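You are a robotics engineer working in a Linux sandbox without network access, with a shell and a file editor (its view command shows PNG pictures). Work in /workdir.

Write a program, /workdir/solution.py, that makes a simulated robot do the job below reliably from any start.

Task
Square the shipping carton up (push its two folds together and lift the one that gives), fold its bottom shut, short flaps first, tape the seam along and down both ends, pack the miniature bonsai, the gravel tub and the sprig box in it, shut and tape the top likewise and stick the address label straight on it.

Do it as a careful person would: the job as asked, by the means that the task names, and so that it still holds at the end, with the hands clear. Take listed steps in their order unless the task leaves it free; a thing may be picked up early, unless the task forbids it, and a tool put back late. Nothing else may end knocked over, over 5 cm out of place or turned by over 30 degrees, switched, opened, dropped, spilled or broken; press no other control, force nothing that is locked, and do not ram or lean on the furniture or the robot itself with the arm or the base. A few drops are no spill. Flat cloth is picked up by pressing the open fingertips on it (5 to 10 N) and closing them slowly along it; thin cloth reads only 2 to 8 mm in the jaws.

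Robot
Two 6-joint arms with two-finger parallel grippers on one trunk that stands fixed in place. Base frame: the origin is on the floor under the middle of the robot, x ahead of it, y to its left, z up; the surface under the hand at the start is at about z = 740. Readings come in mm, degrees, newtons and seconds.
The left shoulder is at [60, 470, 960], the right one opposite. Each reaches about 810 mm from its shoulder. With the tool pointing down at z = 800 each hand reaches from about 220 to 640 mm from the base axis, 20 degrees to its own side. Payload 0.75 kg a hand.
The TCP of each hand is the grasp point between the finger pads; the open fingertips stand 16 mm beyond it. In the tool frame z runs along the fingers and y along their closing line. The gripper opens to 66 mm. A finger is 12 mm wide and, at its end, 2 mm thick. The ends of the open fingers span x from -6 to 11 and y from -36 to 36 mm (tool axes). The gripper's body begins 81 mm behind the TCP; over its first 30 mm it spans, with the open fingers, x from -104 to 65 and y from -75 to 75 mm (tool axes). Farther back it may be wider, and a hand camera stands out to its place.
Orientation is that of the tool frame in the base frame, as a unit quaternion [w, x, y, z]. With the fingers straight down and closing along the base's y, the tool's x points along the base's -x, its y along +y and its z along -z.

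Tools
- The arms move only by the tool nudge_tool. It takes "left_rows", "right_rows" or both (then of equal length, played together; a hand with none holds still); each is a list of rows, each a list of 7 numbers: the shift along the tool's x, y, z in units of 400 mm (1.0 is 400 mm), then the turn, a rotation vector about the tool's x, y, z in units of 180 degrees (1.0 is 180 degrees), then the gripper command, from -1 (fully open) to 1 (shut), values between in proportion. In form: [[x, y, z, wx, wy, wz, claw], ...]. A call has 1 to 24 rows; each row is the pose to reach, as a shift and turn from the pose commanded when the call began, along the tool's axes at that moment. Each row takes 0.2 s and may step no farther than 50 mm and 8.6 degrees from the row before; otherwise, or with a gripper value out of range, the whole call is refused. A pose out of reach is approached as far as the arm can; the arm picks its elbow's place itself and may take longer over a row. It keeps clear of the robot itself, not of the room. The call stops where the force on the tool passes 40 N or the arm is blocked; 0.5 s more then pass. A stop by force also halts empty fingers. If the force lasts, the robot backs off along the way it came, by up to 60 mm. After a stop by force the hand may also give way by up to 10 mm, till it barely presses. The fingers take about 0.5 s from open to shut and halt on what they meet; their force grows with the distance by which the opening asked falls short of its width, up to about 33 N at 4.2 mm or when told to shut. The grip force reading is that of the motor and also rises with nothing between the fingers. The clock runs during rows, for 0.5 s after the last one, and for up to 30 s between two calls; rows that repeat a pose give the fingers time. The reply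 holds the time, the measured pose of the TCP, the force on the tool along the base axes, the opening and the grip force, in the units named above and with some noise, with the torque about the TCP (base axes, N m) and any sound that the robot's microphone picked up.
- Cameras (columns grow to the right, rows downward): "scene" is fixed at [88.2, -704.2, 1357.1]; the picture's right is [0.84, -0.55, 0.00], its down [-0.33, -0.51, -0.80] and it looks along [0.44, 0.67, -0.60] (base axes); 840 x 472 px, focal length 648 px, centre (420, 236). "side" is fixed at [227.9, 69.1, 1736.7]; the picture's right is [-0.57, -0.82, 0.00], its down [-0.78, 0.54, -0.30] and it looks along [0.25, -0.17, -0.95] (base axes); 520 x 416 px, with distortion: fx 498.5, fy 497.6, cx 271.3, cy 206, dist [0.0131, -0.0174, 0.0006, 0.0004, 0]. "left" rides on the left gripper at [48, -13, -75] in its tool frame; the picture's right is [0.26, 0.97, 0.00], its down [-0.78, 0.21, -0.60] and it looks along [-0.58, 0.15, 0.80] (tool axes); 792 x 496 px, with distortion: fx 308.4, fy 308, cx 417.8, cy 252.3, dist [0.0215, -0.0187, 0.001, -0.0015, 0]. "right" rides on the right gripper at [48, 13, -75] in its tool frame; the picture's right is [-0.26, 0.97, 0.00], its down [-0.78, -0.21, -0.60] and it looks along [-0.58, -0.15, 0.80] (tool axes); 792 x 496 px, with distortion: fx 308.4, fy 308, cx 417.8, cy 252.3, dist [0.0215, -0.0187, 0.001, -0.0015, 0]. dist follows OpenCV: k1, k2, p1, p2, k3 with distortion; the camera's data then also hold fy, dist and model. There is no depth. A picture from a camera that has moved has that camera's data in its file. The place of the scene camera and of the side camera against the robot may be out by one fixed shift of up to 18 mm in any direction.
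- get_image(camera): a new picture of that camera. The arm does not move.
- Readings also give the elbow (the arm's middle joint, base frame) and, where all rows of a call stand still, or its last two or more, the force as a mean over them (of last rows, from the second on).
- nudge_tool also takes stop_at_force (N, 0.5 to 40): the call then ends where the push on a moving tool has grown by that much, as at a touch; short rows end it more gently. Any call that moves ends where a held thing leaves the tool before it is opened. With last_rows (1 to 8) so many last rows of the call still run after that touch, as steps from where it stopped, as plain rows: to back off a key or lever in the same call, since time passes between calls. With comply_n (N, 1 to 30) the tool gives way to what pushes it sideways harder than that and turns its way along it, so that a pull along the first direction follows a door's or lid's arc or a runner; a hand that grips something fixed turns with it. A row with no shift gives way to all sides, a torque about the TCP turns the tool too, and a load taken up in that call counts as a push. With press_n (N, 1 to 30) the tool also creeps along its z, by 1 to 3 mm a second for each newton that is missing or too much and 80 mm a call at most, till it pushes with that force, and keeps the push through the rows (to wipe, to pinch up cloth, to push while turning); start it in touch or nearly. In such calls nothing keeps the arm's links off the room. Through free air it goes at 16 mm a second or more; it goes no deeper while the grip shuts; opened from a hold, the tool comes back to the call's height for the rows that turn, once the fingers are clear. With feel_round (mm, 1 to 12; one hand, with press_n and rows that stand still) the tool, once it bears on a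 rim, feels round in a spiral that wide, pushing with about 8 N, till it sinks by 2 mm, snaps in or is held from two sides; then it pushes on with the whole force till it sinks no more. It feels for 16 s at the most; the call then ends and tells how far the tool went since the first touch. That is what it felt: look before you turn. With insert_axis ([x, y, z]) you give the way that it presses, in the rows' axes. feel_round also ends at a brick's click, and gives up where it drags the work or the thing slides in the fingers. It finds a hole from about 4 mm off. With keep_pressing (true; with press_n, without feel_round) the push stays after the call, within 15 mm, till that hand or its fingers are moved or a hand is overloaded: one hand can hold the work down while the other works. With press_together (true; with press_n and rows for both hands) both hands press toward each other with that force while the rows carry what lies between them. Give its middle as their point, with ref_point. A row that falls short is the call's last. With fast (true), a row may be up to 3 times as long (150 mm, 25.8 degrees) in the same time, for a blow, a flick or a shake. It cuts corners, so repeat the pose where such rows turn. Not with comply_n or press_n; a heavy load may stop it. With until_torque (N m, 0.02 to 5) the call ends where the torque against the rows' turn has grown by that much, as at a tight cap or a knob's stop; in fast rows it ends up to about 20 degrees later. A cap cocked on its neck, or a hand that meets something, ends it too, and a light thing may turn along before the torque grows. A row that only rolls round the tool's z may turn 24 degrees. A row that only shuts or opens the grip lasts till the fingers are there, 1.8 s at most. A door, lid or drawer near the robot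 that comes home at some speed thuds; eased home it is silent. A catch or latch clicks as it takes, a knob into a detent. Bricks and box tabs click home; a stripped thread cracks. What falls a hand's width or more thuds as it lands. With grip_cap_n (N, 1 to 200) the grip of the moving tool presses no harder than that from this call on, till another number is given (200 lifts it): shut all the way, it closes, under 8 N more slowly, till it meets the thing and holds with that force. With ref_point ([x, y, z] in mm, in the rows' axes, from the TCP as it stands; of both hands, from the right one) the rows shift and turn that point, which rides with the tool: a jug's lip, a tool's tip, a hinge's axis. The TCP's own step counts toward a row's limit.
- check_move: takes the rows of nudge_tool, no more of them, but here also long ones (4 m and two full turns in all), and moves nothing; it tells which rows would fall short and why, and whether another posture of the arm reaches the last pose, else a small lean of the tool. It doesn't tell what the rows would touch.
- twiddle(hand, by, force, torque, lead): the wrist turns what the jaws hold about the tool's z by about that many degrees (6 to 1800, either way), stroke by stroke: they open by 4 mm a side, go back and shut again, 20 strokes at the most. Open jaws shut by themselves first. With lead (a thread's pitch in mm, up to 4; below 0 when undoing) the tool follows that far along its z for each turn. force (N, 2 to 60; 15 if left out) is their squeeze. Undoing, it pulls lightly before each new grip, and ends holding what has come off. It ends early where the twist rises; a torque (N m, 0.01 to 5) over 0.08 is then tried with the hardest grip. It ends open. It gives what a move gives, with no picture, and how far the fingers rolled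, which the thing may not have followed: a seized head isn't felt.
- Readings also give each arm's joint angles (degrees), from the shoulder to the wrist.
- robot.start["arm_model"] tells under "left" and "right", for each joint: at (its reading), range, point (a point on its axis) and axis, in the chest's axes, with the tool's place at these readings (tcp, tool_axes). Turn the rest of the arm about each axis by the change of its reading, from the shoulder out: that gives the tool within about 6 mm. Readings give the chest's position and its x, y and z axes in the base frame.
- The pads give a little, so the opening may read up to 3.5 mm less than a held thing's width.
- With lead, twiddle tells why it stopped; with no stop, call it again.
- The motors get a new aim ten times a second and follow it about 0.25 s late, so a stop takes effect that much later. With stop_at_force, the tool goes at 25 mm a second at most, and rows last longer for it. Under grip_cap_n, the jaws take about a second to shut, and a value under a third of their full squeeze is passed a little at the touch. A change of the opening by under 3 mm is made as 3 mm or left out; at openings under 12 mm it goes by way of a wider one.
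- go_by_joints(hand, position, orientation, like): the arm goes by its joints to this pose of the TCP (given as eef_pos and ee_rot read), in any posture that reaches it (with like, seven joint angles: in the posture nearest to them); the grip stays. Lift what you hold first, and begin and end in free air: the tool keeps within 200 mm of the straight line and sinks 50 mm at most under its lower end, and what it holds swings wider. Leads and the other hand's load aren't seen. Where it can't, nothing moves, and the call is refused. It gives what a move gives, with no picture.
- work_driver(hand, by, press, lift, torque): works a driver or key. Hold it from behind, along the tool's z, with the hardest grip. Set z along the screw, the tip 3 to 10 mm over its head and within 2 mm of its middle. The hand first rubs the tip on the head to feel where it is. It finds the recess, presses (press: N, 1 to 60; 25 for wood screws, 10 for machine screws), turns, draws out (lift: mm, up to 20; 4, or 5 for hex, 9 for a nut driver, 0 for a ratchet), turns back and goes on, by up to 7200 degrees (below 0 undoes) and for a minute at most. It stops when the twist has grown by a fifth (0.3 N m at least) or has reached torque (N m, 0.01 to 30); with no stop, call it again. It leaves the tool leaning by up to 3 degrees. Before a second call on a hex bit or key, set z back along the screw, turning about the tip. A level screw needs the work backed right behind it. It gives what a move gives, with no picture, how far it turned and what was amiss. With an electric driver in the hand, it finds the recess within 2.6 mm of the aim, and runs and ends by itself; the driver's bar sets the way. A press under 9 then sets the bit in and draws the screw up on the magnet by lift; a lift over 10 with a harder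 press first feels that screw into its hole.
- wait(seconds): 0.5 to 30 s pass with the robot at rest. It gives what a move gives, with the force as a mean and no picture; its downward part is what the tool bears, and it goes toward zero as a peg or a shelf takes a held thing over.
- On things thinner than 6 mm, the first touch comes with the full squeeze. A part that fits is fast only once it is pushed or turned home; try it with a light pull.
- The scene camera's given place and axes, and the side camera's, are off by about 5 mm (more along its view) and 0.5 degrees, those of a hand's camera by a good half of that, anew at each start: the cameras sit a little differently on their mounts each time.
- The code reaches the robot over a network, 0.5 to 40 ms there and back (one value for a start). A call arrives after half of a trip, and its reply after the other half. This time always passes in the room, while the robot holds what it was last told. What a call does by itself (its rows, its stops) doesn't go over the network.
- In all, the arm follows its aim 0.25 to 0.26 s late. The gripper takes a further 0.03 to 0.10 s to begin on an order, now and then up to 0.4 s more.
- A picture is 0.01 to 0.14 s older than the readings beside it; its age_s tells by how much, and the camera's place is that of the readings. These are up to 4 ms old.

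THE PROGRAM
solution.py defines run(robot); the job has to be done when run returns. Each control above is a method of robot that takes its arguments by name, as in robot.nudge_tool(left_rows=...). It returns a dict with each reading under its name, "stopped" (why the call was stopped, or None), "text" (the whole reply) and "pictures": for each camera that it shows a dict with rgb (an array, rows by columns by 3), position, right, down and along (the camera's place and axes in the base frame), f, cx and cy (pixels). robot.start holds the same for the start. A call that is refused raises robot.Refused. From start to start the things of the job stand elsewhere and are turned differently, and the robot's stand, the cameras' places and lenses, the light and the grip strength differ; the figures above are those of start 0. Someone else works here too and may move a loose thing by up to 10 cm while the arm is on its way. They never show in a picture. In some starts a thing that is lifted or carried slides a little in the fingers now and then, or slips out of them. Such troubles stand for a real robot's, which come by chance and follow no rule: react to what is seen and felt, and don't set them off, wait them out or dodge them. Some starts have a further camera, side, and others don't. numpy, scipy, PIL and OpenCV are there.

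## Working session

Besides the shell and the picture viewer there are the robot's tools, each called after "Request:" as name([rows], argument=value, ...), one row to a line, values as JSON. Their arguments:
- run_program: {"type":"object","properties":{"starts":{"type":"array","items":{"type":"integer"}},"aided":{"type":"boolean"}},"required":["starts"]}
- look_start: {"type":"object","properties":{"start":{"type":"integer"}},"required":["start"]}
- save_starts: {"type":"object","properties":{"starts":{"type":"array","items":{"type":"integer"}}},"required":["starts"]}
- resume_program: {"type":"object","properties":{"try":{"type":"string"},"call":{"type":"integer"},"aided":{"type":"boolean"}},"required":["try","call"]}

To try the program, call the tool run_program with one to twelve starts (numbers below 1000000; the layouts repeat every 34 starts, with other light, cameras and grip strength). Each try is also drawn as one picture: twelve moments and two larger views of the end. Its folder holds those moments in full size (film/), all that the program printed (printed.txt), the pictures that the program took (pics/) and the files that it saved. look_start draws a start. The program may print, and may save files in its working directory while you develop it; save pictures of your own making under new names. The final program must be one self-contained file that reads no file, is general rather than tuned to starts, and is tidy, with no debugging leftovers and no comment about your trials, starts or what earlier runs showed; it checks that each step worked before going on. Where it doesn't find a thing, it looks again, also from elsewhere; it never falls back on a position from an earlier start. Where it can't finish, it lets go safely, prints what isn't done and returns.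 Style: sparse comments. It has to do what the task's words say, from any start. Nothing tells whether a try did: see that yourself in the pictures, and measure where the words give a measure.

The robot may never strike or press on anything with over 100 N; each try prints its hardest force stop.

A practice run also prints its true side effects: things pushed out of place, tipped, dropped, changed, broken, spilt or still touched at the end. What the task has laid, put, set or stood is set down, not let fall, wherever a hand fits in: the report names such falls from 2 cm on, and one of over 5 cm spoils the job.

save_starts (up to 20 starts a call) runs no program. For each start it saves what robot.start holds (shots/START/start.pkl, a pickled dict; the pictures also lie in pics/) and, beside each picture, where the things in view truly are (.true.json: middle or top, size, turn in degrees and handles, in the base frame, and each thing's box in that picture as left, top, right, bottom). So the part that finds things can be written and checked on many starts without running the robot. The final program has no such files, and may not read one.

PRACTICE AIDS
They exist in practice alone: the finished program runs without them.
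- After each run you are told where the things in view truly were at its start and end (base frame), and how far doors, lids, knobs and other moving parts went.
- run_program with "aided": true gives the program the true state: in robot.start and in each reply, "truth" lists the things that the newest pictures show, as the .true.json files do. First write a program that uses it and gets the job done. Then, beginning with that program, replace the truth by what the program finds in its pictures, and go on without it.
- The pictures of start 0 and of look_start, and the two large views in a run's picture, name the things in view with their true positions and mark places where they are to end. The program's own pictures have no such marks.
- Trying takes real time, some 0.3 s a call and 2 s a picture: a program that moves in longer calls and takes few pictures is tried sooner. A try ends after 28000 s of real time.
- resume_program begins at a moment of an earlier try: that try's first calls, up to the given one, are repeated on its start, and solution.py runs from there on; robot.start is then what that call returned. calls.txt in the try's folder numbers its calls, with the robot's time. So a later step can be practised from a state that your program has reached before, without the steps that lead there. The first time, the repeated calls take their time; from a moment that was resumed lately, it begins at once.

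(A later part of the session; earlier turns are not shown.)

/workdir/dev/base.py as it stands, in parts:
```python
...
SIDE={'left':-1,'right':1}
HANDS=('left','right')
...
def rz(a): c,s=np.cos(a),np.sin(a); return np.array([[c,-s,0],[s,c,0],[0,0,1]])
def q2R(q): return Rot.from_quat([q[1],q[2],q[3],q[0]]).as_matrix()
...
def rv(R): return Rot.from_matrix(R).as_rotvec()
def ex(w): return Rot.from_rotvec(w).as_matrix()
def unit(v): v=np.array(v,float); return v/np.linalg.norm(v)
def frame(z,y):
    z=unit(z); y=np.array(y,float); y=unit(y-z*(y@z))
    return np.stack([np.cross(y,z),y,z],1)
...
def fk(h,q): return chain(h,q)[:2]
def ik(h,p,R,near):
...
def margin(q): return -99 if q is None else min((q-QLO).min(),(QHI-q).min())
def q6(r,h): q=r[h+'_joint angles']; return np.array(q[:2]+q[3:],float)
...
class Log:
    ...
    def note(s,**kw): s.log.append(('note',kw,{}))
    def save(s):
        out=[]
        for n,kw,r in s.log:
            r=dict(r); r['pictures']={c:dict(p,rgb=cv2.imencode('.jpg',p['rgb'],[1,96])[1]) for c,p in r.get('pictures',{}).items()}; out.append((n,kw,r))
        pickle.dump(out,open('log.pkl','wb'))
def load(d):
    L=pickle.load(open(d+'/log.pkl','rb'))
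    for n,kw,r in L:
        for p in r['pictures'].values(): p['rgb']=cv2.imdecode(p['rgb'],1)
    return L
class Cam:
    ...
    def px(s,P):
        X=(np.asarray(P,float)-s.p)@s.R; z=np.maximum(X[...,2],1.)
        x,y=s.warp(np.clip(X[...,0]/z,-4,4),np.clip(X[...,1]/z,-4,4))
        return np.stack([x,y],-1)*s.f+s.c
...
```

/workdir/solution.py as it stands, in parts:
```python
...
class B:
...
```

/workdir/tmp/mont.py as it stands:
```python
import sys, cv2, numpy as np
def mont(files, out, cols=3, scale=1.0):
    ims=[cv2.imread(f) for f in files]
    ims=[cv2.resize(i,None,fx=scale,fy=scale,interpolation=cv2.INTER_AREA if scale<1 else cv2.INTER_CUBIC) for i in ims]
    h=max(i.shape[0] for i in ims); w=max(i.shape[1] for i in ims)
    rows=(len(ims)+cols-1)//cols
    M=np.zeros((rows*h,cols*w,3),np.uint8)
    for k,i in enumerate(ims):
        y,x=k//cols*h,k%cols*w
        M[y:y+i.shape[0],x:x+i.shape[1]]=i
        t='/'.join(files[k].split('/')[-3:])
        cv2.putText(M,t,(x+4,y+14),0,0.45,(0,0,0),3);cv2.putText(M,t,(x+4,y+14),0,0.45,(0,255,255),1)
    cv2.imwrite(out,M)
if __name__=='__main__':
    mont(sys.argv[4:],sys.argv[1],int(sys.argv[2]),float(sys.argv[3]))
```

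```bash
cd /workdir
cat > dev/rig.py <<'E'
TABLE=740.
UP=np.array([0,0,1.])
def grip_value(mm): return float(np.clip(1-mm/33.,-1,1))
class Rig:
    def __init__(s,robot):
        s.r=robot; s.last=robot.start
        s.dq={h:np.zeros(6) for h in HANDS}
        s.mount={h:(np.array([48.3,12.9*SIDE[h],-75.]),None) for h in HANDS}
        s.cmd={h:s.read(h) for h in HANDS}
        s.gap={h:(66. if s.last[h+'_opening']>60 else s.last[h+'_opening']) if s.last[h+'_grasp_force']<8 else 0. for h in HANDS}
    def read(s,h): return np.array(s.last[h+'_eef_pos'],float),q2R(s.last[h+'_ee_rot'])
    def q(s,h): return q6(s.last,h)
    def force(s,h): return np.array(s.last[h+'_force'],float)
    def shift(s,h,p,R,near,sign):
        q=ik(h,p,R,near)
        if q is None: raise ValueError(f'{h} hand cannot reach {np.round(p)}')
        return fk(h,q+sign*s.dq[h])+(q,)
    def pose(s,h):
        p,R=s.read(h); a,A=fk(h,s.q(h)); b,B=fk(h,s.q(h)+s.dq[h])
        return p+b-a,B@A.T@R
    def aim(s,h):
        p,R=s.cmd[h]; a,A=fk(h,s.q(h)); b,B=fk(h,s.q(h)+s.dq[h])
        return p+b-a,B@A.T@R
    def play(s,paths,leak=0.,**kw):
        n=max(len(v) for v in paths.values()); i=0
        nom={}
        for h,v in paths.items():
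            q=s.q(h); nom[h]=[]
            for k in range(n):
                p,R,g=v[min(k,len(v)-1)]
                p,R,q=s.shift(h,p,R,q,-1); nom[h].append((p,R,g))
                if margin(q)<0: print('LIMIT',h,k,q.round())
        rows={h:[] for h in paths}; prev={h:s.cmd[h] for h in paths}
        for k in range(n):
            m=max(max(np.linalg.norm(nom[h][k][0]-prev[h][0])/49,np.linalg.norm(rv(prev[h][1].T@nom[h][k][1]))/np.radians(8.4)) for h in paths)
            m=max(1,int(np.ceil(m)))
            for h in paths:
                p,R,g=nom[h][k]; p0,R0=prev[h]; w=rv(R0.T@R)
                rows[h]+=[(p0+(p-p0)*j/m,R0@ex(w*j/m),g) for j in range(1,m+1)]; prev[h]=(p,R)
        n=len(next(iter(rows.values()))); per=int(np.ceil(n/np.ceil(n/24)))
        for i in range(0,n,per):
            args={}
            for h in paths:
                p0,R0=s.cmd[h]; args[h+'_rows']=[]
                for p,R,g in rows[h][i:i+per]:
                    if g is not None: s.gap[h]=g
                    args[h+'_rows'].append([float(v) for v in(*(R0.T@(p-p0)/400),*(rv(R0.T@R)/np.pi),grip_value(s.gap[h]))])
                s.cmd[h]=(p,R)
            s.last=s.r.nudge_tool(**args,**kw)
            if s.last['stopped']:
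                for h in paths: s.cmd[h]=s.read(h)
                return s.last['stopped']
        for h in paths:
            if leak: s.resync(h,leak)
    def resync(s,h,k=1.):
        p,R=s.cmd[h]; a,A=s.read(h); s.cmd[h]=(p+k*(a-p),R@ex(k*rv(R.T@A)))
    def line(s,h,p,R=None,g=None,step=45.,start=None,n=None):
        p0,R0=start or s.aim(h); R=R0 if R is None else R; p=np.array(p,float); w=rv(R0.T@R)
        n=n or int(max(1,np.ceil(np.linalg.norm(p-p0)/step),np.ceil(np.degrees(np.linalg.norm(w))/8)))
        return [(p0+(p-p0)*k/n,R0@ex(w*k/n),g) for k in range(1,n+1)]
    def jline(s,h,p,R,g=None,like=None):
        q0=s.q(h)+s.dq[h]; q1=ik(h,np.array(p,float),R,q0 if like is None else like)
        if q1 is None: raise ValueError(f'{h} hand cannot reach {np.round(p)}')
        q1[[3,5]]=(q1[[3,5]]+180)%360-180
        ts=np.linspace(0,1,60); P=[fk(h,q0+(q1-q0)*t) for t in ts]
        c=np.r_[0,np.cumsum([max(np.linalg.norm(b[0]-a[0])/44,np.linalg.norm(rv(a[1].T@b[1]))/np.radians(7.6),np.abs(q1-q0).max()/59/12) for a,b in zip(P,P[1:])])]
        n=max(1,int(np.ceil(c[-1])))
        return [fk(h,q0+(q1-q0)*t)+(g,) for t in np.interp(np.arange(1,n+1)/n*c[-1],c,ts)]
    def move(s,h,p,R=None,g=None,step=45.,**kw): return s.play({h:s.line(h,p,R,g,step)},**kw)
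    def jmove(s,h,p,R,g=None,like=None): return s.play({h:s.jline(h,p,R,g,like)},leak=.5)
    def settle(s,goals,tol=1.2,tries=3):
        for _ in range(tries):
            paths={}
            for h,(p,R) in goals.items():
                a,A=s.pose(h); e=np.array(p)-a; w=rv(R@A.T); c,C=s.aim(h)
                if np.linalg.norm(e)>tol or np.linalg.norm(w)>.02: paths[h]=[(c+e,ex(w)@C,None)]
            if not paths: break
            s.play(paths)
        for h in goals: s.resync(h)
    def grip(s,h,g,n=3,**kw): return s.play({h:[s.aim(h)+(g,)]*n},**kw)
    def wait(s,t): s.last=s.r.wait(seconds=t)
    def look(s,name):
        r=s.r.get_image(camera=name); s.seen=r; return Cam(r['pictures'][name])
E
cat > dev/aid.py <<'E'
np.set_printoptions(suppress=True,linewidth=170,precision=1)
DQ={7:{'left':[.57,-.08,.19,-1.95,.07,-.21],'right':[-1.09,.26,.15,4.09,-1.73,1.7]},1:{'left':[.08,.22,-.36,-.13,.24,3.56],'right':[-.11,-.09,.37,.55,-.93,.25]}}
def truth(b):
    T={}
    for n,kw,r in b.r.log[::-1]:
        if 'truth' in r: return {t['name'].replace('shipping carton ','').replace('shipping ',''):t for t in r['truth']}
def show(b,tag,hands=HANDS,more=()):
    T=truth(b); o=f'{tag} #{len([l for l in b.r.log if l[0] not in("note","start")])}'
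    for h in hands: o+=f' {h[0]}:{b.pose(h)[0].round()} e{(b.pose(h)[0]-b.aim(h)[0]).round()} F{b.force(h).round()} o{b.last[h+"_opening"]:.0f}'
    ang=' '.join(''.join(w[0] if w!='back' else 'k' for w in n.split()[:2])+'%d'%T[n]['now'] for n in sorted(T) if 'now' in T[n] and (abs(T[n]['now'])>=1))
    c=T.get('carton'); o+=' | '+ang+(f" C{np.array(c['centre']).astype(int)} y{c['yaw']:.0f} t{c['tilt']}" if c else '')
    for m in more:
        if m in T: o+=f" {m}{np.array(T[m]['centre']).astype(int)} y{T[m].get('yaw')} t{T[m].get('tilt')}"
    x={k:v for k,v in b.last.items() if k=='stopped' and v or 'sound' in k or 'hear' in k}
    print(o,x or '')
def run(robot):
    robot=Log(robot); b=Rig(robot)
    try: main(b)
    finally: robot.save()
E
cat > dev/x_sq.py <<'E'
def tilt(head,down): 
    a=np.radians(down); return unit(head)*np.cos(a)-UP*np.sin(a)
def main(b):
    b.dq={h:np.array(v) for h,v in DQ[7].items()}
    c=np.array([450,-55,TABLE]); d=np.array([0,-1.,0]); v=np.array([1.,0,0])
    zl=tilt(d,45); RL=frame(zl,v)
    if margin(ik('left',c-d*130+UP*20,RL,b.q('left')))<10: RL=frame(zl,-v)
    print(RL[:,0])
    zr=tilt(-d,45); RR=frame(zr,np.cross(v,zr))
    for R in (RR,RR@rz(np.pi)): print(ik('right',c+d*270+UP*20,R,b.q('right')),R[:,0])
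    for R in (RL,RL@rz(np.pi)): print(ik('left',c-d*130+UP*20,R,b.q('left')),R[:,0])
    if RR[0,0]>0: RR=RR@rz(np.pi)
    gap=24.
    low=-np.sign(RR[2,1])*RR[:,1]
    tipR=low*(gap/2+2)+zr*16
    tipL=zl*16+RL[:,0]*(11 if RL[2,0]<0 else -6)
    pl=c-d*135-tipL; pr=c+d*285-tipR
    b.play({'left':b.jline('left',pl+UP*100,RL,66),'right':b.jline('right',pr+UP*100,RR,gap)},leak=.5)
    b.play({'left':b.line('left',pl+UP*15),'right':b.line('right',pr+UP*15)})
    b.settle({'left':(pl+UP*15,RL),'right':(pr+UP*15,RR)}); show(b,'above')
    for h,p in(('left',pl),('right',pr)):
        for k in range(8):
            b.move(h,p+UP*(9-3*k)); show(b,'down',[h])
        b.move(h,p)
    b.look('left'); b.look('right'); b.look('scene')
    b.play({'left':b.line('left',pl+d*14,step=5),'right':b.line('right',pr-d*35,step=5)}); show(b,'in')
    b.look('left'); b.look('right'); b.look('scene')
    def at(a):
        a=np.radians(a); F=c+d*(110+150*np.cos(a))+UP*(3+150*np.sin(a))
        return F-zr*8
    for a0,a1 in((4,10),(10,20),(20,40),(40,60),(60,80),(80,90),(90,100),(100,110),(110,120)):
        b.play({'right':[(at(a),RR,None) for a in np.linspace(a0,a1,5)]}); show(b,f'a{a1}')
        if a1 in(20,60,90,120): b.look('scene'); b.look('right')
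    b.move('right',at(120)-zr*120,step=15); show(b,'off')
    for k in range(3): b.wait(3); show(b,'wait')
    b.move('left',pl-zl*100+UP*30); b.look('scene'); show(b,'end')
E
cat > mk <<'E'
#!/bin/bash
cd /workdir; cat dev/base.py dev/rig.py dev/aid.py "$@" > solution.py; python3 -m py_compile solution.py
E
chmod +x mk; ./mk dev/x_sq.py
```

```text
(no output)
```

Request:
run_program(starts=[7], aided=true)

```text
start 7: the program ran to its end; ended at 53 s after 53 calls; force stops 8, the hardest at 50 N; side effects: none; picture: runs/005_start7/film.png
truly, at the start (base frame, mm): shipping carton middle [450.0, -55.0, 742.0], turned -90.0 degrees; miniature bonsai middle [456.0, 315.0, 783.0], turned -162.0 degrees; shipping carton inside top [400.0, -55.0, 818.0], turned -90.0 degrees; gravel tub middle [312.0, 283.0, 771.0], turned 174.0 degrees; sprig box middle [315.0, 152.0, 757.0], turned -12.0 degrees; address label middle [555.0, 220.0, 815.0], turned -90.0 degrees; shipping carton front bottom flap middle [356.0, -55.0, 742.0], turned to 0.0 degrees (shut 90.0, open 0.0); shipping carton left bottom flap middle [360.0, -20.0, 748.0], turned to 0.0 degrees (shut 90.0, open 0.0); shipping carton back bottom flap middle [356.0, -205.0, 751.0], turned to 0.0 degrees (shut 90.0, open 0.0); shipping carton left wall middle [450.0, -20.0, 748.0], turned to 2.0 degrees (shut 90.0, open 0.0); shipping carton back wall middle [450.0, -205.0, 751.0], turned to 178.0 degrees (shut 90.0, open 0.0); label feeder middle [581.0, 220.0, 777.0], turned -90.0 degrees; shipping carton left top flap middle [540.0, -20.0, 748.0], turned to 0.0 degrees (shut 90.0, open 0.0); shipping carton front top flap middle [544.0, -55.0, 742.0], turned to 0.0 degrees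 (shut 90.0, open 0.0); shipping carton back top flap middle [544.0, -205.0, 751.0], turned to 0.0 degrees (shut 90.0, open 0.0); red tape gun middle [464.0, -456.0, 769.0], turned 10.0 degrees
truly, at the end (base frame, mm): shipping carton middle [450.0, -55.0, 742.0], turned -90.0 degrees; miniature bonsai middle [456.0, 315.0, 783.0], turned -162.0 degrees; shipping carton inside top [400.0, -55.0, 818.0], turned -90.0 degrees; gravel tub middle [312.0, 283.0, 771.0], turned 174.0 degrees; sprig box middle [315.0, 152.0, 757.0], turned -12.0 degrees; address label middle [555.0, 220.0, 815.0], turned -90.0 degrees; label feeder middle [581.0, 220.0, 777.0], turned -90.0 degrees; shipping carton left wall middle [450.0, -20.0, 748.0], turned to 2.0 degrees (shut 90.0, open 0.0); shipping carton back wall middle [450.0, -205.0, 751.0], turned to 178.0 degrees (shut 90.0, open 0.0); shipping carton left top flap middle [540.0, -20.0, 748.0], turned to 0.0 degrees (shut 90.0, open 0.0); shipping carton left bottom flap middle [360.0, -20.0, 748.0], turned to 0.0 degrees (shut 90.0, open 0.0); shipping carton back bottom flap middle [356.0, -205.0, 751.0], turned to 0.0 degrees (shut 90.0, open 0.0); shipping carton back top flap middle [544.0, -205.0, 751.0], turned to 0.0 degrees (shut 90.0, open 0.0); shipping carton front top flap middle [544.0, -55.0, 742.0], turned to 0.0 degrees (shut 90.0, open 0.0); shipping carton front bottom flap middle [356.0, -55.0, 742.0], turned to 0.0 degrees (shut 90.0, open 0.0); red tape gun middle [465.0, -436.0, 769.0], turned 9.0 degrees
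truly, parts that move: shipping carton front bottom flap turns from 90 (shut) to 0 (open) degrees: 0 at the start, 0 to 0 on the way, 0 at the end; shipping carton left bottom flap turns from 90 (shut) to 0 (open) degrees: 0 at the start, 0 to 0 on the way, 0 at the end; shipping carton back bottom flap turns from 90 (shut) to 0 (open) degrees: 0 at the start, 0 to 0 on the way, 0 at the end; shipping carton left wall turns from 90 (shut) to 0 (open) degrees: 2 at the start, 2 to 2 on the way, 2 at the end; shipping carton back wall turns from 90 (shut) to 0 (open) degrees: 178 at the start, 178 to 178 on the way, 178 at the end; shipping carton left top flap turns from 90 (shut) to 0 (open) degrees: 0 at the start, 0 to 0 on the way, 0 at the end; shipping carton front top flap turns from 90 (shut) to 0 (open) degrees: 0 at the start, 0 to 0 on the way, 0 at the end; shipping carton back top flap turns from 90 (shut) to 0 (open) degrees: 0 at the start, 0 to 0 on the way, 0 at the end
6.] o24 | kw178 lw2 C[450 -55 742] y-90 t0 {'stopped': 'stopped in row 2 (right hand): the force on the tool passed its limit at 44 N (the readings are from after the stop); the commanded pose is now the measured one'}
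in #27 l:[451.  73. 761.] e[1. 4. 2.] F[-4.  3.  3.] o66 r:[ 480. -326.  789.] e[ 31. -18.  27.] F[ 1. -9. 30.] o24 | kw178 lw2 rw2 C[450 -55 742] y-90 t0 
a10 #31 l:[451.  73. 762.] e[1. 3. 2.] F[-4.  3.  2.] o66 r:[ 469. -321.  792.] e[19. -3. 16.] F[ 6. -2. 16.] o24 | kw178 lw2 rw2 C[450 -55 742] y-90 t0 
a20 #32 l:[451.  73. 762.] e[1. 3. 2.] F[-2.  2.  2.] o66 r:[ 451. -314.  794.] e[ 2. -3. -6.] F[ 4.  1. -2.] o24 | kw178 lw2 rw2 C[450 -55 742] y-90 t0 
a40 #35 l:[451.  72. 762.] e[1. 3. 3.] F[-2.  3.  2.] o66 r:[ 448. -289.  837.] e[-2. -3. -8.] F[-0.  0. -3.] o24 | kw178 lw2 rw2 C[450 -55 742] y-90 t0 
a60 #36 l:[451.  72. 762.] e[1. 3. 3.] F[-3.  2.  2.] o66 r:[ 447. -249.  869.] e[-3. -4. -9.] F[-0.  0. -1.] o24 | kw178 lw2 rw2 C[450 -55 742] y-90 t0 
a80 #39 l:[451.  72. 762.] e[1. 3. 2.] F[-2.  2.  2.] o66 r:[ 449. -200.  888.] e[-1. -3. -8.] F[-0. -0. -1.] o24 | kw178 lw2 C[450 -55 742] y-90 t0 
a90 #40 l:[451.  72. 762.] e[1. 2. 2.] F[-2.  1.  2.] o66 r:[ 451. -174.  898.] e[ 1. -3. -1.] F[-3. -2.  1.] o24 | kw178 lw2 C[450 -55 742] y-90 t0 
a100 #43 l:[451.  72. 761.] e[1. 2. 2.] F[-3.  2.  2.] o66 r:[ 451. -149.  894.] e[ 1. -5. -2.] F[-4. -1.  1.] o24 | kw178 lw2 C[450 -55 742] y-90 t0 
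a110 #44 l:[452.  72. 762.] e[2. 2. 3.] F[-2.  2.  1.] o66 r:[ 450. -124.  887.] e[ 1. -5. -3.] F[-3. -2.  1.] o24 | kw178 lw2 C[450 -55 742] y-90 t0 
a120 #45 l:[452.  72. 762.] e[2. 2. 2.] F[-2.  2.  1.] o66 r:[ 451. -102.  876.] e[ 1. -6. -3.] F[-4. -2.  1.] o24 | kw178 lw2 C[450 -55 742] y-90 t0 
off #48 l:[452.  71. 761.] e[2. 2. 2.] F[-2.  1.  2.] o66 r:[ 452. -180.  956.] e[ 2.  1. -7.] F[ 4.  1. -2.] o24 | kw178 lw2 C[450 -55 742] y-90 t0 
wait #49 l:[452.  71. 761.] e[2. 2. 2.] F[-2.  0.  1.] o66 r:[ 451. -181.  956.] e[ 1. -0. -8.] F[ 2. -0. -1.] o24 | kw178 lw2 C[450 -55 742] y-90 t0 
wait #50 l:[452.  71. 761.] e[2. 2. 2.] F[-1.  1.  1.] o66 r:[ 451. -181.  956.] e[ 1. -0. -7.] F[ 1.  1. -1.] o24 | kw178 lw2 C[450 -55 742] y-90 t0 
wait #51 l:[452.  71. 761.] e[2. 2. 2.] F[-1.  1.  1.] o66 r:[ 451. -181.  956.] e[ 1. -0. -7.] F[ 2.  1. -1.] o24 | kw178 lw2 C[450 -55 742] y-90 t0 
end #53 l:[452. 154. 853.] e[ 2.  0. -7.] F[ 4. -3. -1.] o66 r:[ 451. -181.  957.] e[ 1. -0. -7.] F[ 3.  2. -1.] o24 | kw178 lw2 C[450 -55 742] y-90 t0
```

```bash
cd /workdir; head -28 runs/005_start7/printed.txt | cut -c1-110; P=runs/005_start7/pics; ls $P | grep png | tr '\n' ' '; python3 tmp/mont.py tmp/m1.png 2 0.8 $(ls $P/*.png | sed -n '5,8p')
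```

```text
[ 0.   0.7 -0.7]
[  0.6  38.5 110.1  62.9  52.6 -49.1] [-1.  0.  0.]
[  0.6  38.5 110.1  62.9  52.6 130.9] [1. 0. 0.]
[  33.1   47.1   89.9   71.3   38.7 -113.9] [ 0.   0.7 -0.7]
[33.1 47.1 89.9 71.3 38.7 66.1] [ 0.  -0.7  0.7]
above #5 l:[449.  83. 773.] e[0. 0. 0.] F[ 2. -2. -2.] o66 r:[ 459. -337.  793.] e[0. 0. 0.] F[-8.  2. 38.] o2
down #6 l:[449.  83. 773.] e[0. 0. 0.] F[ 0.  1. -0.] o66 | kw178 lw2 C[450 -55 742] y-90 t0 {'stopped': 'stop
down #7 l:[449.  83. 770.] e[-1. -1.  5.] F[-1.  1.  2.] o66 | kw178 lw2 C[450 -55 742] y-90 t0 
down #8 l:[448.  83. 766.] e[-2. -1.  4.] F[-3.  1.  2.] o66 | kw178 lw2 C[450 -55 742] y-90 t0 
down #9 l:[448.  83. 762.] e[-2. -0.  3.] F[-4.  2.  2.] o66 | kw178 lw2 C[450 -55 742] y-90 t0 
down #10 l:[448.  83. 759.] e[-2. -0.  3.] F[-3.  2.  3.] o66 | kw178 lw2 C[450 -55 742] y-90 t0 
down #11 l:[449.  83. 759.] e[-1. -1.  6.] F[-5.  5.  5.] o66 | kw178 lw2 C[450 -55 742] y-90 t0 
down #12 l:[450.  83. 758.] e[-0. -0.  8.] F[-10.   8.  10.] o65 | kw178 lw2 C[450 -55 742] y-90 t0 
down #13 l:[450.  83. 758.] e[ 0. -0. 11.] F[-10.   9.  14.] o66 | kw178 lw2 C[450 -55 742] y-90 t0 
down #15 r:[ 462. -338.  793.] e[11.  4. 22.] F[-7. -2. 33.] o24 | kw178 lw2 C[450 -55 742] y-90 t0 
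down #16 r:[ 463. -338.  793.] e[13.  4. 25.] F[-11.  -0.  32.] o24 | kw178 lw2 C[450 -55 742] y-90 t0 
down #17 r:[ 464. -337.  794.] e[0. 0. 0.] F[-2.  0.  4.] o24 | kw178 lw2 C[450 -55 742] y-90 t0 {'stopped': '
down #18 r:[ 468. -338.  794.] e[0. 0. 0.] F[-1. -1.  6.] o24 | kw178 lw2 C[450 -55 742] y-90 t0 {'stopped': '
down #19 r:[ 472. -338.  794.] e[0. 0. 0.] F[-1.  0.  3.] o24 | kw178 lw2 C[450 -55 742] y-90 t0 {'stopped': '
down #20 r:[ 472. -338.  794.] e[0. 0. 0.] F[-2.  0.  3.] o24 | kw178 lw2 C[450 -55 742] y-90 t0 {'stopped': '
down #21 r:[ 474. -339.  793.] e[0. 0. 0.] F[-3. -0.  5.] o24 | kw178 lw2 C[450 -55 742] y-90 t0 {'stopped': '
down #22 r:[ 476. -339.  790.] e[0. 0. 0.] F[-3. -0.  6.] o24 | kw178 lw2 C[450 -55 742] y-90 t0 {'stopped': '
in #27 l:[451.  73. 761.] e[1. 4. 2.] F[-4.  3.  3.] o66 r:[ 480. -326.  789.] e[ 31. -18.  27.] F[ 1. -9. 30.
a10 #31 l:[451.  73. 762.] e[1. 3. 2.] F[-4.  3.  2.] o66 r:[ 469. -321.  792.] e[19. -3. 16.] F[ 6. -2. 16.] 
a20 #32 l:[451.  73. 762.] e[1. 3. 2.] F[-2.  2.  2.] o66 r:[ 451. -314.  794.] e[ 2. -3. -6.] F[ 4.  1. -2.] 
a40 #35 l:[451.  72. 762.] e[1. 3. 3.] F[-2.  3.  2.] o66 r:[ 448. -289.  837.] e[-2. -3. -8.] F[-0.  0. -3.] 
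a60 #36 l:[451.  72. 762.] e[1. 3. 3.] F[-3.  2.  2.] o66 r:[ 447. -249.  869.] e[-3. -4. -9.] F[-0.  0. -1.] 
a80 #39 l:[451.  72. 762.] e[1. 3. 2.] F[-2.  2.  2.] o66 r:[ 449. -200.  888.] e[-1. -3. -8.] F[-0. -0. -1.] 
000_left.png 000_right.png 000_scene.png 000_side.png 028_left.png 029_right.png 030_scene.png 032_left.png 033_right.png 034_scene.png 037_scene.png 038_right.png 041_scene.png 042_right.png 045_scene.png 046_right.png 050_scene.png 051_right.png 059_scene.png 
```

View /workdir/tmp/m1.png

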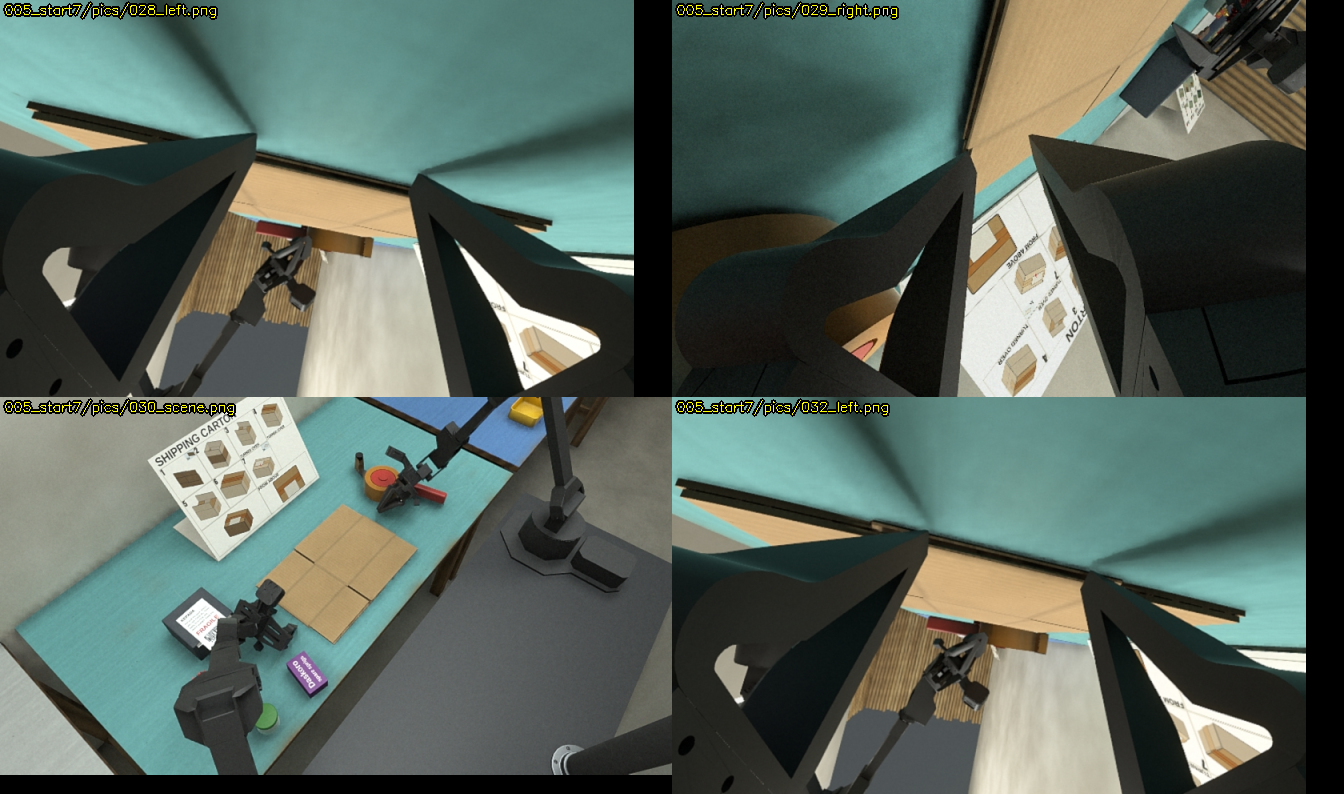

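```bash
cd /workdir; cat >> dev/aid.py <<'E'
def tilt(head,down):
    a=np.radians(down); return unit(head)*np.cos(a)-UP*np.sin(a)
E
sed -i 's/^    x={k:v for k,v in b.last.items() if k==.stopped. and v or/    x={k:str(v)[:70] for k,v in b.last.items() if k=="stopped" and v or/' dev/aid.py
sed -i 's/^    finally: robot.save()/    finally: robot.save(); print(" \\n"*900)/' dev/aid.py
cat > dev/x_hull.py <<'E'
def main(b):
    b.dq={h:np.array(v) for h,v in DQ[7].items()}
    D=frame([0,0,-1],[0,1,0])
    b.jmove('left',[330,560,1000],D)
    b.look('scene')
    z=unit([.85,.5,-.05]); R0=frame(z,np.cross(UP,z)); p=np.array([400,-10,1080])
    b.jmove('right',[400,-10,1080],R0)
    q=b.q('right'); print(q)
    for g in(66,0):
      for a in (np.arange(-165,166,30) if g else np.arange(165,-166,-30)):
        q[5]=a; b.jmove('right',*fk('right',q),g=g); b.wait(.5); b.r.note(hull=b.pose('right'),g=g); b.look('scene')
    b.jmove('right',[380,-400,950],D,66)
    a=unit([np.cos(np.radians(10)),np.sin(np.radians(10)),0]); n=np.cross(UP,a); H=np.array([375,-489,769.])
    for off,zz in(([0,0,0],[0,0,-1]),([150,0,0],[-.5,0,-1]),([200,110,-60],[0,-1,-.8]),([150,100,-80],[.7,-1,-.8]),([200,-70,-60],[0,1,-1.])):
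        R=frame(zz,n if abs(zz[1])<.5 else a*np.sign(-zz[1]))
        P=H+a*off[0]+n*off[1]+UP*(130+off[2]); print(ik('right',P,R,b.q('right')))
        b.jmove('right',P+UP*70,R); b.move('right',P); b.r.note(gun=b.pose('right')); b.look('right'); b.move('right',P+UP*90)
    R=frame(-UP,n); G=H+a*35
    b.jmove('right',G+UP*100,R); b.move('right',G+UP*40); b.settle({'right':(G+UP*40,R)}); b.move('right',G-UP*4,step=15); b.settle({'right':(G-UP*4,R)}); show(b,'at',['right'],['red tape gun'])
    b.look('right'); b.grip('right',0,5); show(b,'grip',['right'],['red tape gun']); print(b.last['right_grasp_force']); b.look('right')
    for k in(10,30,60,120):
        b.move('right',G+UP*k,step=10); b.look('right'); show(b,'lift',['right'],['red tape gun']); print(b.last['right_torque'])
    b.wait(5); show(b,'wait',['right'],['red tape gun']); b.look('scene')
E
./mk dev/x_hull.py
```

```text
(no output)
```

Request:
run_program(starts=[7], aided=true)

```text
start 7: the program ran to its end; ended at 135 s after 123 calls; force stops 1, the hardest at 53 N; side effects: none; picture: runs/006_start7/film.png
truly, at the start (base frame, mm): shipping carton middle [450.0, -55.0, 742.0], turned -90.0 degrees; miniature bonsai middle [456.0, 315.0, 783.0], turned -162.0 degrees; shipping carton inside top [400.0, -55.0, 818.0], turned -90.0 degrees; gravel tub middle [312.0, 283.0, 771.0], turned 174.0 degrees; sprig box middle [315.0, 152.0, 757.0], turned -12.0 degrees; address label middle [555.0, 220.0, 815.0], turned -90.0 degrees; shipping carton front bottom flap middle [356.0, -55.0, 742.0], turned to 0.0 degrees (shut 90.0, open 0.0); shipping carton left bottom flap middle [360.0, -20.0, 748.0], turned to 0.0 degrees (shut 90.0, open 0.0); shipping carton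 back bottom flap middle [356.0, -205.0, 751.0], turned to 0.0 degrees (shut 90.0, open 0.0); shipping carton left wall middle [450.0, -20.0, 748.0], turned to 2.0 degrees (shut 90.0, open 0.0); shipping carton back wall middle [450.0, -205.0, 751.0], turned to 178.0 degrees (shut 90.0, open 0.0); label feeder middle [581.0, 220.0, 777.0], turned -90.0 degrees; shipping carton left top flap middle [540.0, -20.0, 748.0], turned to 0.0 degrees (shut 90.0, open 0.0); shipping carton front top flap middle [544.0, -55.0, 742.0], turned to 0.0 degrees (shut 90.0, open 0.0); shipping carton back top flap middle [544.0, -205.0, 751.0], turned to 0.0 degrees (shut 90.0, open 0.0); red tape gun middle [464.0, -456.0, 769.0], turned 10.0 degrees
truly, at the end (base frame, mm): shipping carton middle [450.0, -55.0, 742.0], turned -90.0 degrees; miniature bonsai middle [456.0, 315.0, 783.0], turned -162.0 degrees; shipping carton inside top [400.0, -55.0, 818.0], turned -90.0 degrees; gravel tub middle [312.0, 283.0, 771.0], turned 174.0 degrees; sprig box middle [315.0, 152.0, 757.0], turned -12.0 degrees; address label middle [555.0, 220.0, 815.0], turned -90.0 degrees; red tape gun middle [456.0, -421.0, 769.0], turned -14.0 degrees; shipping carton right bottom flap middle [360.0, -240.0, 744.0], turned to -0.0 degrees (shut 90.0, open 0.0); shipping carton right wall middle [450.0, -240.0, 744.0], turned to 2.0 degrees (shut 90.0, open 0.0); shipping carton back bottom flap middle [356.0, -205.0, 751.0], turned to 0.0 degrees (shut 90.0, open 0.0); shipping carton back wall middle [450.0, -205.0, 751.0], turned to 178.0 degrees (shut 90.0, open 0.0); shipping carton back top flap middle [544.0, -205.0, 751.0], turned to 0.0 degrees (shut 90.0, open 0.0)
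truly, parts that move: shipping carton front bottom flap turns from 90 (shut) to 0 (open) degrees: 0 at the start, 0 to 0 on the way, 0 at the end; shipping carton left bottom flap turns from 90 (shut) to 0 (open) degrees: 0 at the start, 0 to 0 on the way, 0 at the end; shipping carton back bottom flap turns from 90 (shut) to 0 (open) degrees: 0 at the start, 0 to 0 on the way, 0 at the end; shipping carton left wall turns from 90 (shut) to 0 (open) degrees: 2 at the start, 2 to 2 on the way, 2 at the end; shipping carton back wall turns from 90 (shut) to 0 (open) degrees: 178 at the start, 178 to 178 on the way, 178 at the end; shipping carton left top flap turns from 90 (shut) to 0 (open) degrees: 0 at the start, 0 to 0 on the way, 0 at the end; shipping carton front top flap turns from 90 (shut) to 0 (open) degrees: 0 at the start, 0 to 0 on the way, 0 at the end; shipping carton back top flap turns from 90 (shut) to 0 (open) degrees: 0 at the start, 0 to 0 on the way, 0 at the end
5 742] y-90 t0 red tape gun[ 456 -421  769] y-14.0 t0 
[0.0, -0.06, 0.02]
lift #117 r:[ 407. -481.  792.] e[-3.  2. -7.] F[-0.  0. -2.] o0 | kw178 rw2 C[450 -55 742] y-90 t0 red tape gun[ 456 -421  769] y-14.0 t0 
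[0.03, -0.05, 0.05]
lift #119 r:[ 407. -481.  821.] e[-3.  2. -8.] F[-0.  0. -2.] o0 | kw178 rw2 C[450 -55 742] y-90 t0 red tape gun[ 456 -421  769] y-14.0 t0 
[-0.01, -0.02, 0.03]
lift #121 r:[ 408. -482.  880.] e[ -2.   1. -10.] F[ 1.  0. -3.] o0 | kw178 rw2 C[450 -55 742] y-90 t0 red tape gun[ 456 -421  769] y-14.0 t0 
[-0.03, -0.02, 0.03]
wait #122 r:[ 409. -482.  881.] e[-1.  1. -9.] F[ 0. -0. -1.] o0 | kw178 rw2 C[450 -55 742] y-90 t0 red tape gun[ 456 -421  769] y-14.0 t0
```

```bash
cd /workdir; cat > last <<'E'
#!/bin/bash
d=$(ls -d /workdir/runs/* | tail -${1:-1} | head -1); echo $d; grep -v '^ *$' $d/printed.txt | cut -c1-${2:-220}
E
chmod +x last; ./last; ls $(ls -d runs/* | tail -1)/pics | grep png | tr '\n' ' '
```

```text
/workdir/runs/006_start7
[  66.1   15.2  104.  -125.4   44.1  129.9]
LIMIT right 11 [  16.   -1.  113. -177.  -61. -168.]
LIMIT right 12 [  12.   -2.  114. -180.  -68. -168.]
[  -3.5    0.5  122.  -180.   -57.6 -193.5]
LIMIT right 20 [   7.   -3.  113. -175.  -64.  -20.]
LIMIT right 21 [   7.   -3.  113. -175.  -64.  -12.]
LIMIT right 22 [   6.   -3.  113. -176.  -64.   -5.]
LIMIT right 23 [   6.   -3.  113. -176.  -64.    2.]
LIMIT right 24 [   6.   -3.  113. -176.  -65.    9.]
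LIMIT right 25 [   5.   -3.  113. -176.  -65.   16.]
LIMIT right 26 [   5.   -3.  113. -176.  -65.   23.]
LIMIT right 27 [   4.   -3.  113. -176.  -66.   31.]
LIMIT right 28 [   4.   -3.  113. -177.  -66.   38.]
LIMIT right 29 [   4.   -4.  114. -177.  -66.   45.]
LIMIT right 30 [   3.   -4.  114. -177.  -67.   52.]
LIMIT right 31 [   3.   -4.  114. -177.  -67.   59.]
LIMIT right 32 [   2.   -4.  114. -177.  -67.   66.]
LIMIT right 33 [   2.   -4.  114. -178.  -67.   74.]
LIMIT right 34 [   1.   -4.  114. -178.  -68.   81.]
LIMIT right 35 [   1.   -4.  114. -178.  -68.   88.]
LIMIT right 36 [   1.   -4.  114. -178.  -68.   95.]
LIMIT right 37 [   0.   -4.  114. -178.  -69.  102.]
LIMIT right 38 [  -0.   -5.  114. -179.  -69.  109.]
LIMIT right 39 [  -1.   -5.  114. -179.  -69.  117.]
LIMIT right 40 [  -1.   -5.  114. -179.  -70.  124.]
LIMIT right 41 [  -1.   -5.  114. -179.  -70.  131.]
LIMIT right 42 [  -2.   -5.  114. -179.  -70.  138.]
LIMIT right 43 [  -2.   -5.  114. -179.  -70.  145.]
LIMIT right 44 [  -3.   -5.  114. -180.  -71.  152.]
LIMIT right 45 [  -3.   -5.  114. -180.  -71.  159.]
LIMIT right 46 [  -3.   -5.  114. -180.  -71.  167.]
LIMIT right 0 [  -5.   -3.  119. -175.  -62.  162.]
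LIMIT right 1 [  -6.   -0.  123. -175.  -56.  160.]
LIMIT right 0 [  -6.   -5.  118. -175.  -65.  161.]
LIMIT right 1 [  -6.   -7.  112. -176.  -74.  162.]
[   0.7   45.6   54.  -179.7 -107.   171.8]
LIMIT right 2 [  -3.   19.   79. -175.  -95.  165.]
LIMIT right 3 [  -2.   27.   67. -177. -103.  167.]
LIMIT right 4 [  -0.   36.   55. -178. -111.  170.]
LIMIT right 5 [   1.   44.   43. -180. -119.  172.]
LIMIT right 0 [  -1.   32.   67. -175.  -97.  168.]
LIMIT right 1 [  -1.   38.   66. -175.  -93.  168.]
LIMIT right 0 [  -1.   36.   61. -175. -101.  169.]
LIMIT right 1 [  -1.   35.   53. -175. -109.  169.]
[  29.6   57.8   52.7 -223.3  -98.2  298.4]
[ 34.7  38.2 101.8 112.6 -65.  -30.8]
[ -20.3   54.2   56.5 -138.5  -88.8   54.1]
LIMIT right 19 [  -2.    9.  117. -180.  -54.  168.]
LIMIT right 0 [  -2.   17.  120. -180.  -43.  168.]
LIMIT right 0 [   5.   12.  121. -180.  -59.  174.]
LIMIT right 0 [  -2.   25.  121. -180.  -35.  168.]
LIMIT right 0 [   0.   28.  116. -185.  -41.  174.]
LIMIT right 0 [   2.   29.  113. -190.  -46.  180.]
at #110 r:[ 410. -482.  765.] e[0. 0. 0.] F[-3.  1.  0.] o66 | kw178 C[450 -55 742] y-90 t0 red tape gun[ 456 -421  769] y-14.0 t0 
grip #112 r:[ 411. -482.  765.] e[ 2. -0. -0.] F[-1. -0.  2.] o0 | kw178 rw2 C[450 -55 742] y-90 t0 red tape gun[ 456 -421  769] y-14.0 t0 
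20.8
lift #115 r:[ 407. -481.  772.] e[-2.  2. -7.] F[-0.  0. -3.] o0 | kw178 rw2 C[450 -55 742] y-90 t0 red tape gun[ 456 -421  769] y-14.0 t0 
[0.0, -0.06, 0.02]
lift #117 r:[ 407. -481.  792.] e[-3.  2. -7.] F[-0.  0. -2.] o0 | kw178 rw2 C[450 -55 742] y-90 t0 red tape gun[ 456 -421  769] y-14.0 t0 
[0.03, -0.05, 0.05]
lift #119 r:[ 407. -481.  821.] e[-3.  2. -8.] F[-0.  0. -2.] o0 | kw178 rw2 C[450 -55 742] y-90 t0 red tape gun[ 456 -421  769] y-14.0 t0 
[-0.01, -0.02, 0.03]
lift #121 r:[ 408. -482.  880.] e[ -2.   1. -10.] F[ 1.  0. -3.] o0 | kw178 rw2 C[450 -55 742] y-90 t0 red tape gun[ 456 -421  769] y-14.0 t0 
[-0.03, -0.02, 0.03]
wait #122 r:[ 409. -482.  881.] e[-1.  1. -9.] F[ 0. -0. -1.] o0 | kw178 rw2 C[450 -55 742] y-90 t0 red tape gun[ 456 -421  769] y-14.0 t0 
000_left.png 000_right.png 000_scene.png 000_side.png 002_scene.png 009_scene.png 012_scene.png 015_scene.png 018_scene.png 021_scene.png 024_scene.png 027_scene.png 030_scene.png 033_scene.png 036_scene.png 039_scene.png 042_scene.png 045_scene.png 048_scene.png 051_scene.png 054_scene.png 057_scene.png 060_scene.png 063_scene.png 066_scene.png 069_scene.png 072_scene.png 075_scene.png 078_scene.png 085_right.png 089_right.png 097_right.png 102_right.png 106_right.png 120_right.png 123_right.png 125_right.png 127_right.png 129_right.png 131_right.png 134_scene.png 
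```

```bash
cd /workdir; cat > tmp/hull.py <<'E'
import sys; sys.path.insert(0,'dev')
from base import *
from scipy.optimize import minimize
L=load('runs/006_start7'); V=[]
for i,(n,kw,r) in enumerate(L):
    if n=='note' and 'hull' in kw: V.append((kw['g'],*kw['hull'],Cam(L[i+1][2]['pictures']['scene'])))
ims=[]
for g,p,R,c in V[:12:2]:
    u=c.px(p-R[:,2]*80).astype(int); ims.append(cv2.resize(c.rgb[max(0,u[1]-130):u[1]+130,u[0]-150:u[0]+150,::-1],None,fx=1.4,fy=1.4))
cv2.imwrite('tmp/m2.png',np.vstack([np.hstack(ims[:3]),np.hstack(ims[3:])]))
for g,p,R,c in V:
    f=cv2.GaussianBlur(c.rgb.astype(np.float32),(0,0),.6); c.m=((f.max(2)-f.min(2)<22)&(f.max(2)<135)).astype(np.float32); c.p0=c.p.copy()
def vol(x,g,step,thr=None):
    X=np.stack(np.meshgrid(np.arange(-130,100,step),np.arange(-100,100,step),np.arange(-220,30,step),indexing='ij'),-1).astype(float)
    acc=np.zeros(X.shape[:3])
    for gg,p,R,c in V:
        if gg!=g: continue
        c.p=c.p0+x; uv=c.px(X@R.T+p).astype(np.float32); acc+=1-cv2.remap(c.m,uv[...,0].reshape(len(X),-1),uv[...,1].reshape(len(X),-1),cv2.INTER_LINEAR).reshape(acc.shape)
    return acc
s=minimize(lambda x:-np.exp(-2*vol(x,66,6)[:,:,20:]).sum()-np.exp(-2*vol(x,0,6)[:,:,20:]).sum(),np.zeros(3),method='Nelder-Mead',options=dict(initial_simplex=np.r_[np.zeros((1,3)),np.eye(3)*8],maxfev=70)); print(s.x)
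out=[]
for g in(66,0):
    A=vol(s.x,g,2)<.9; np.save(f'tmp/hull{g}.npy',A); row=[]
    for ax,o0 in((1,-130),(0,-100)):
        im=(255-np.clip(A.sum(ax)*5+A.any(ax)*60,0,255)).astype(np.uint8).T; im=cv2.cvtColor(cv2.resize(im,None,fx=4,fy=4,interpolation=0),cv2.COLOR_GRAY2BGR)
        for v in range(-220,31,20):
            cv2.line(im,(0,(v+220)*2+2),(999,(v+220)*2+2),(0,0,255),1); cv2.putText(im,str(v),(0,(v+220)*2),0,.35,(255,0,0))
        for v in range(-120,101,20):
            cv2.line(im,((v-o0)*2+2,0),((v-o0)*2+2,999),(0,0,255),1); cv2.putText(im,str(v),((v-o0)*2,495),0,.33,(255,0,0))
        row.append(im)
    out.append(np.hstack(row))
cv2.imwrite('tmp/m1.png',np.hstack(out))
E
python3 tmp/hull.py
```

```text
[ 17.15695173  11.42682687 -20.57927906]
```

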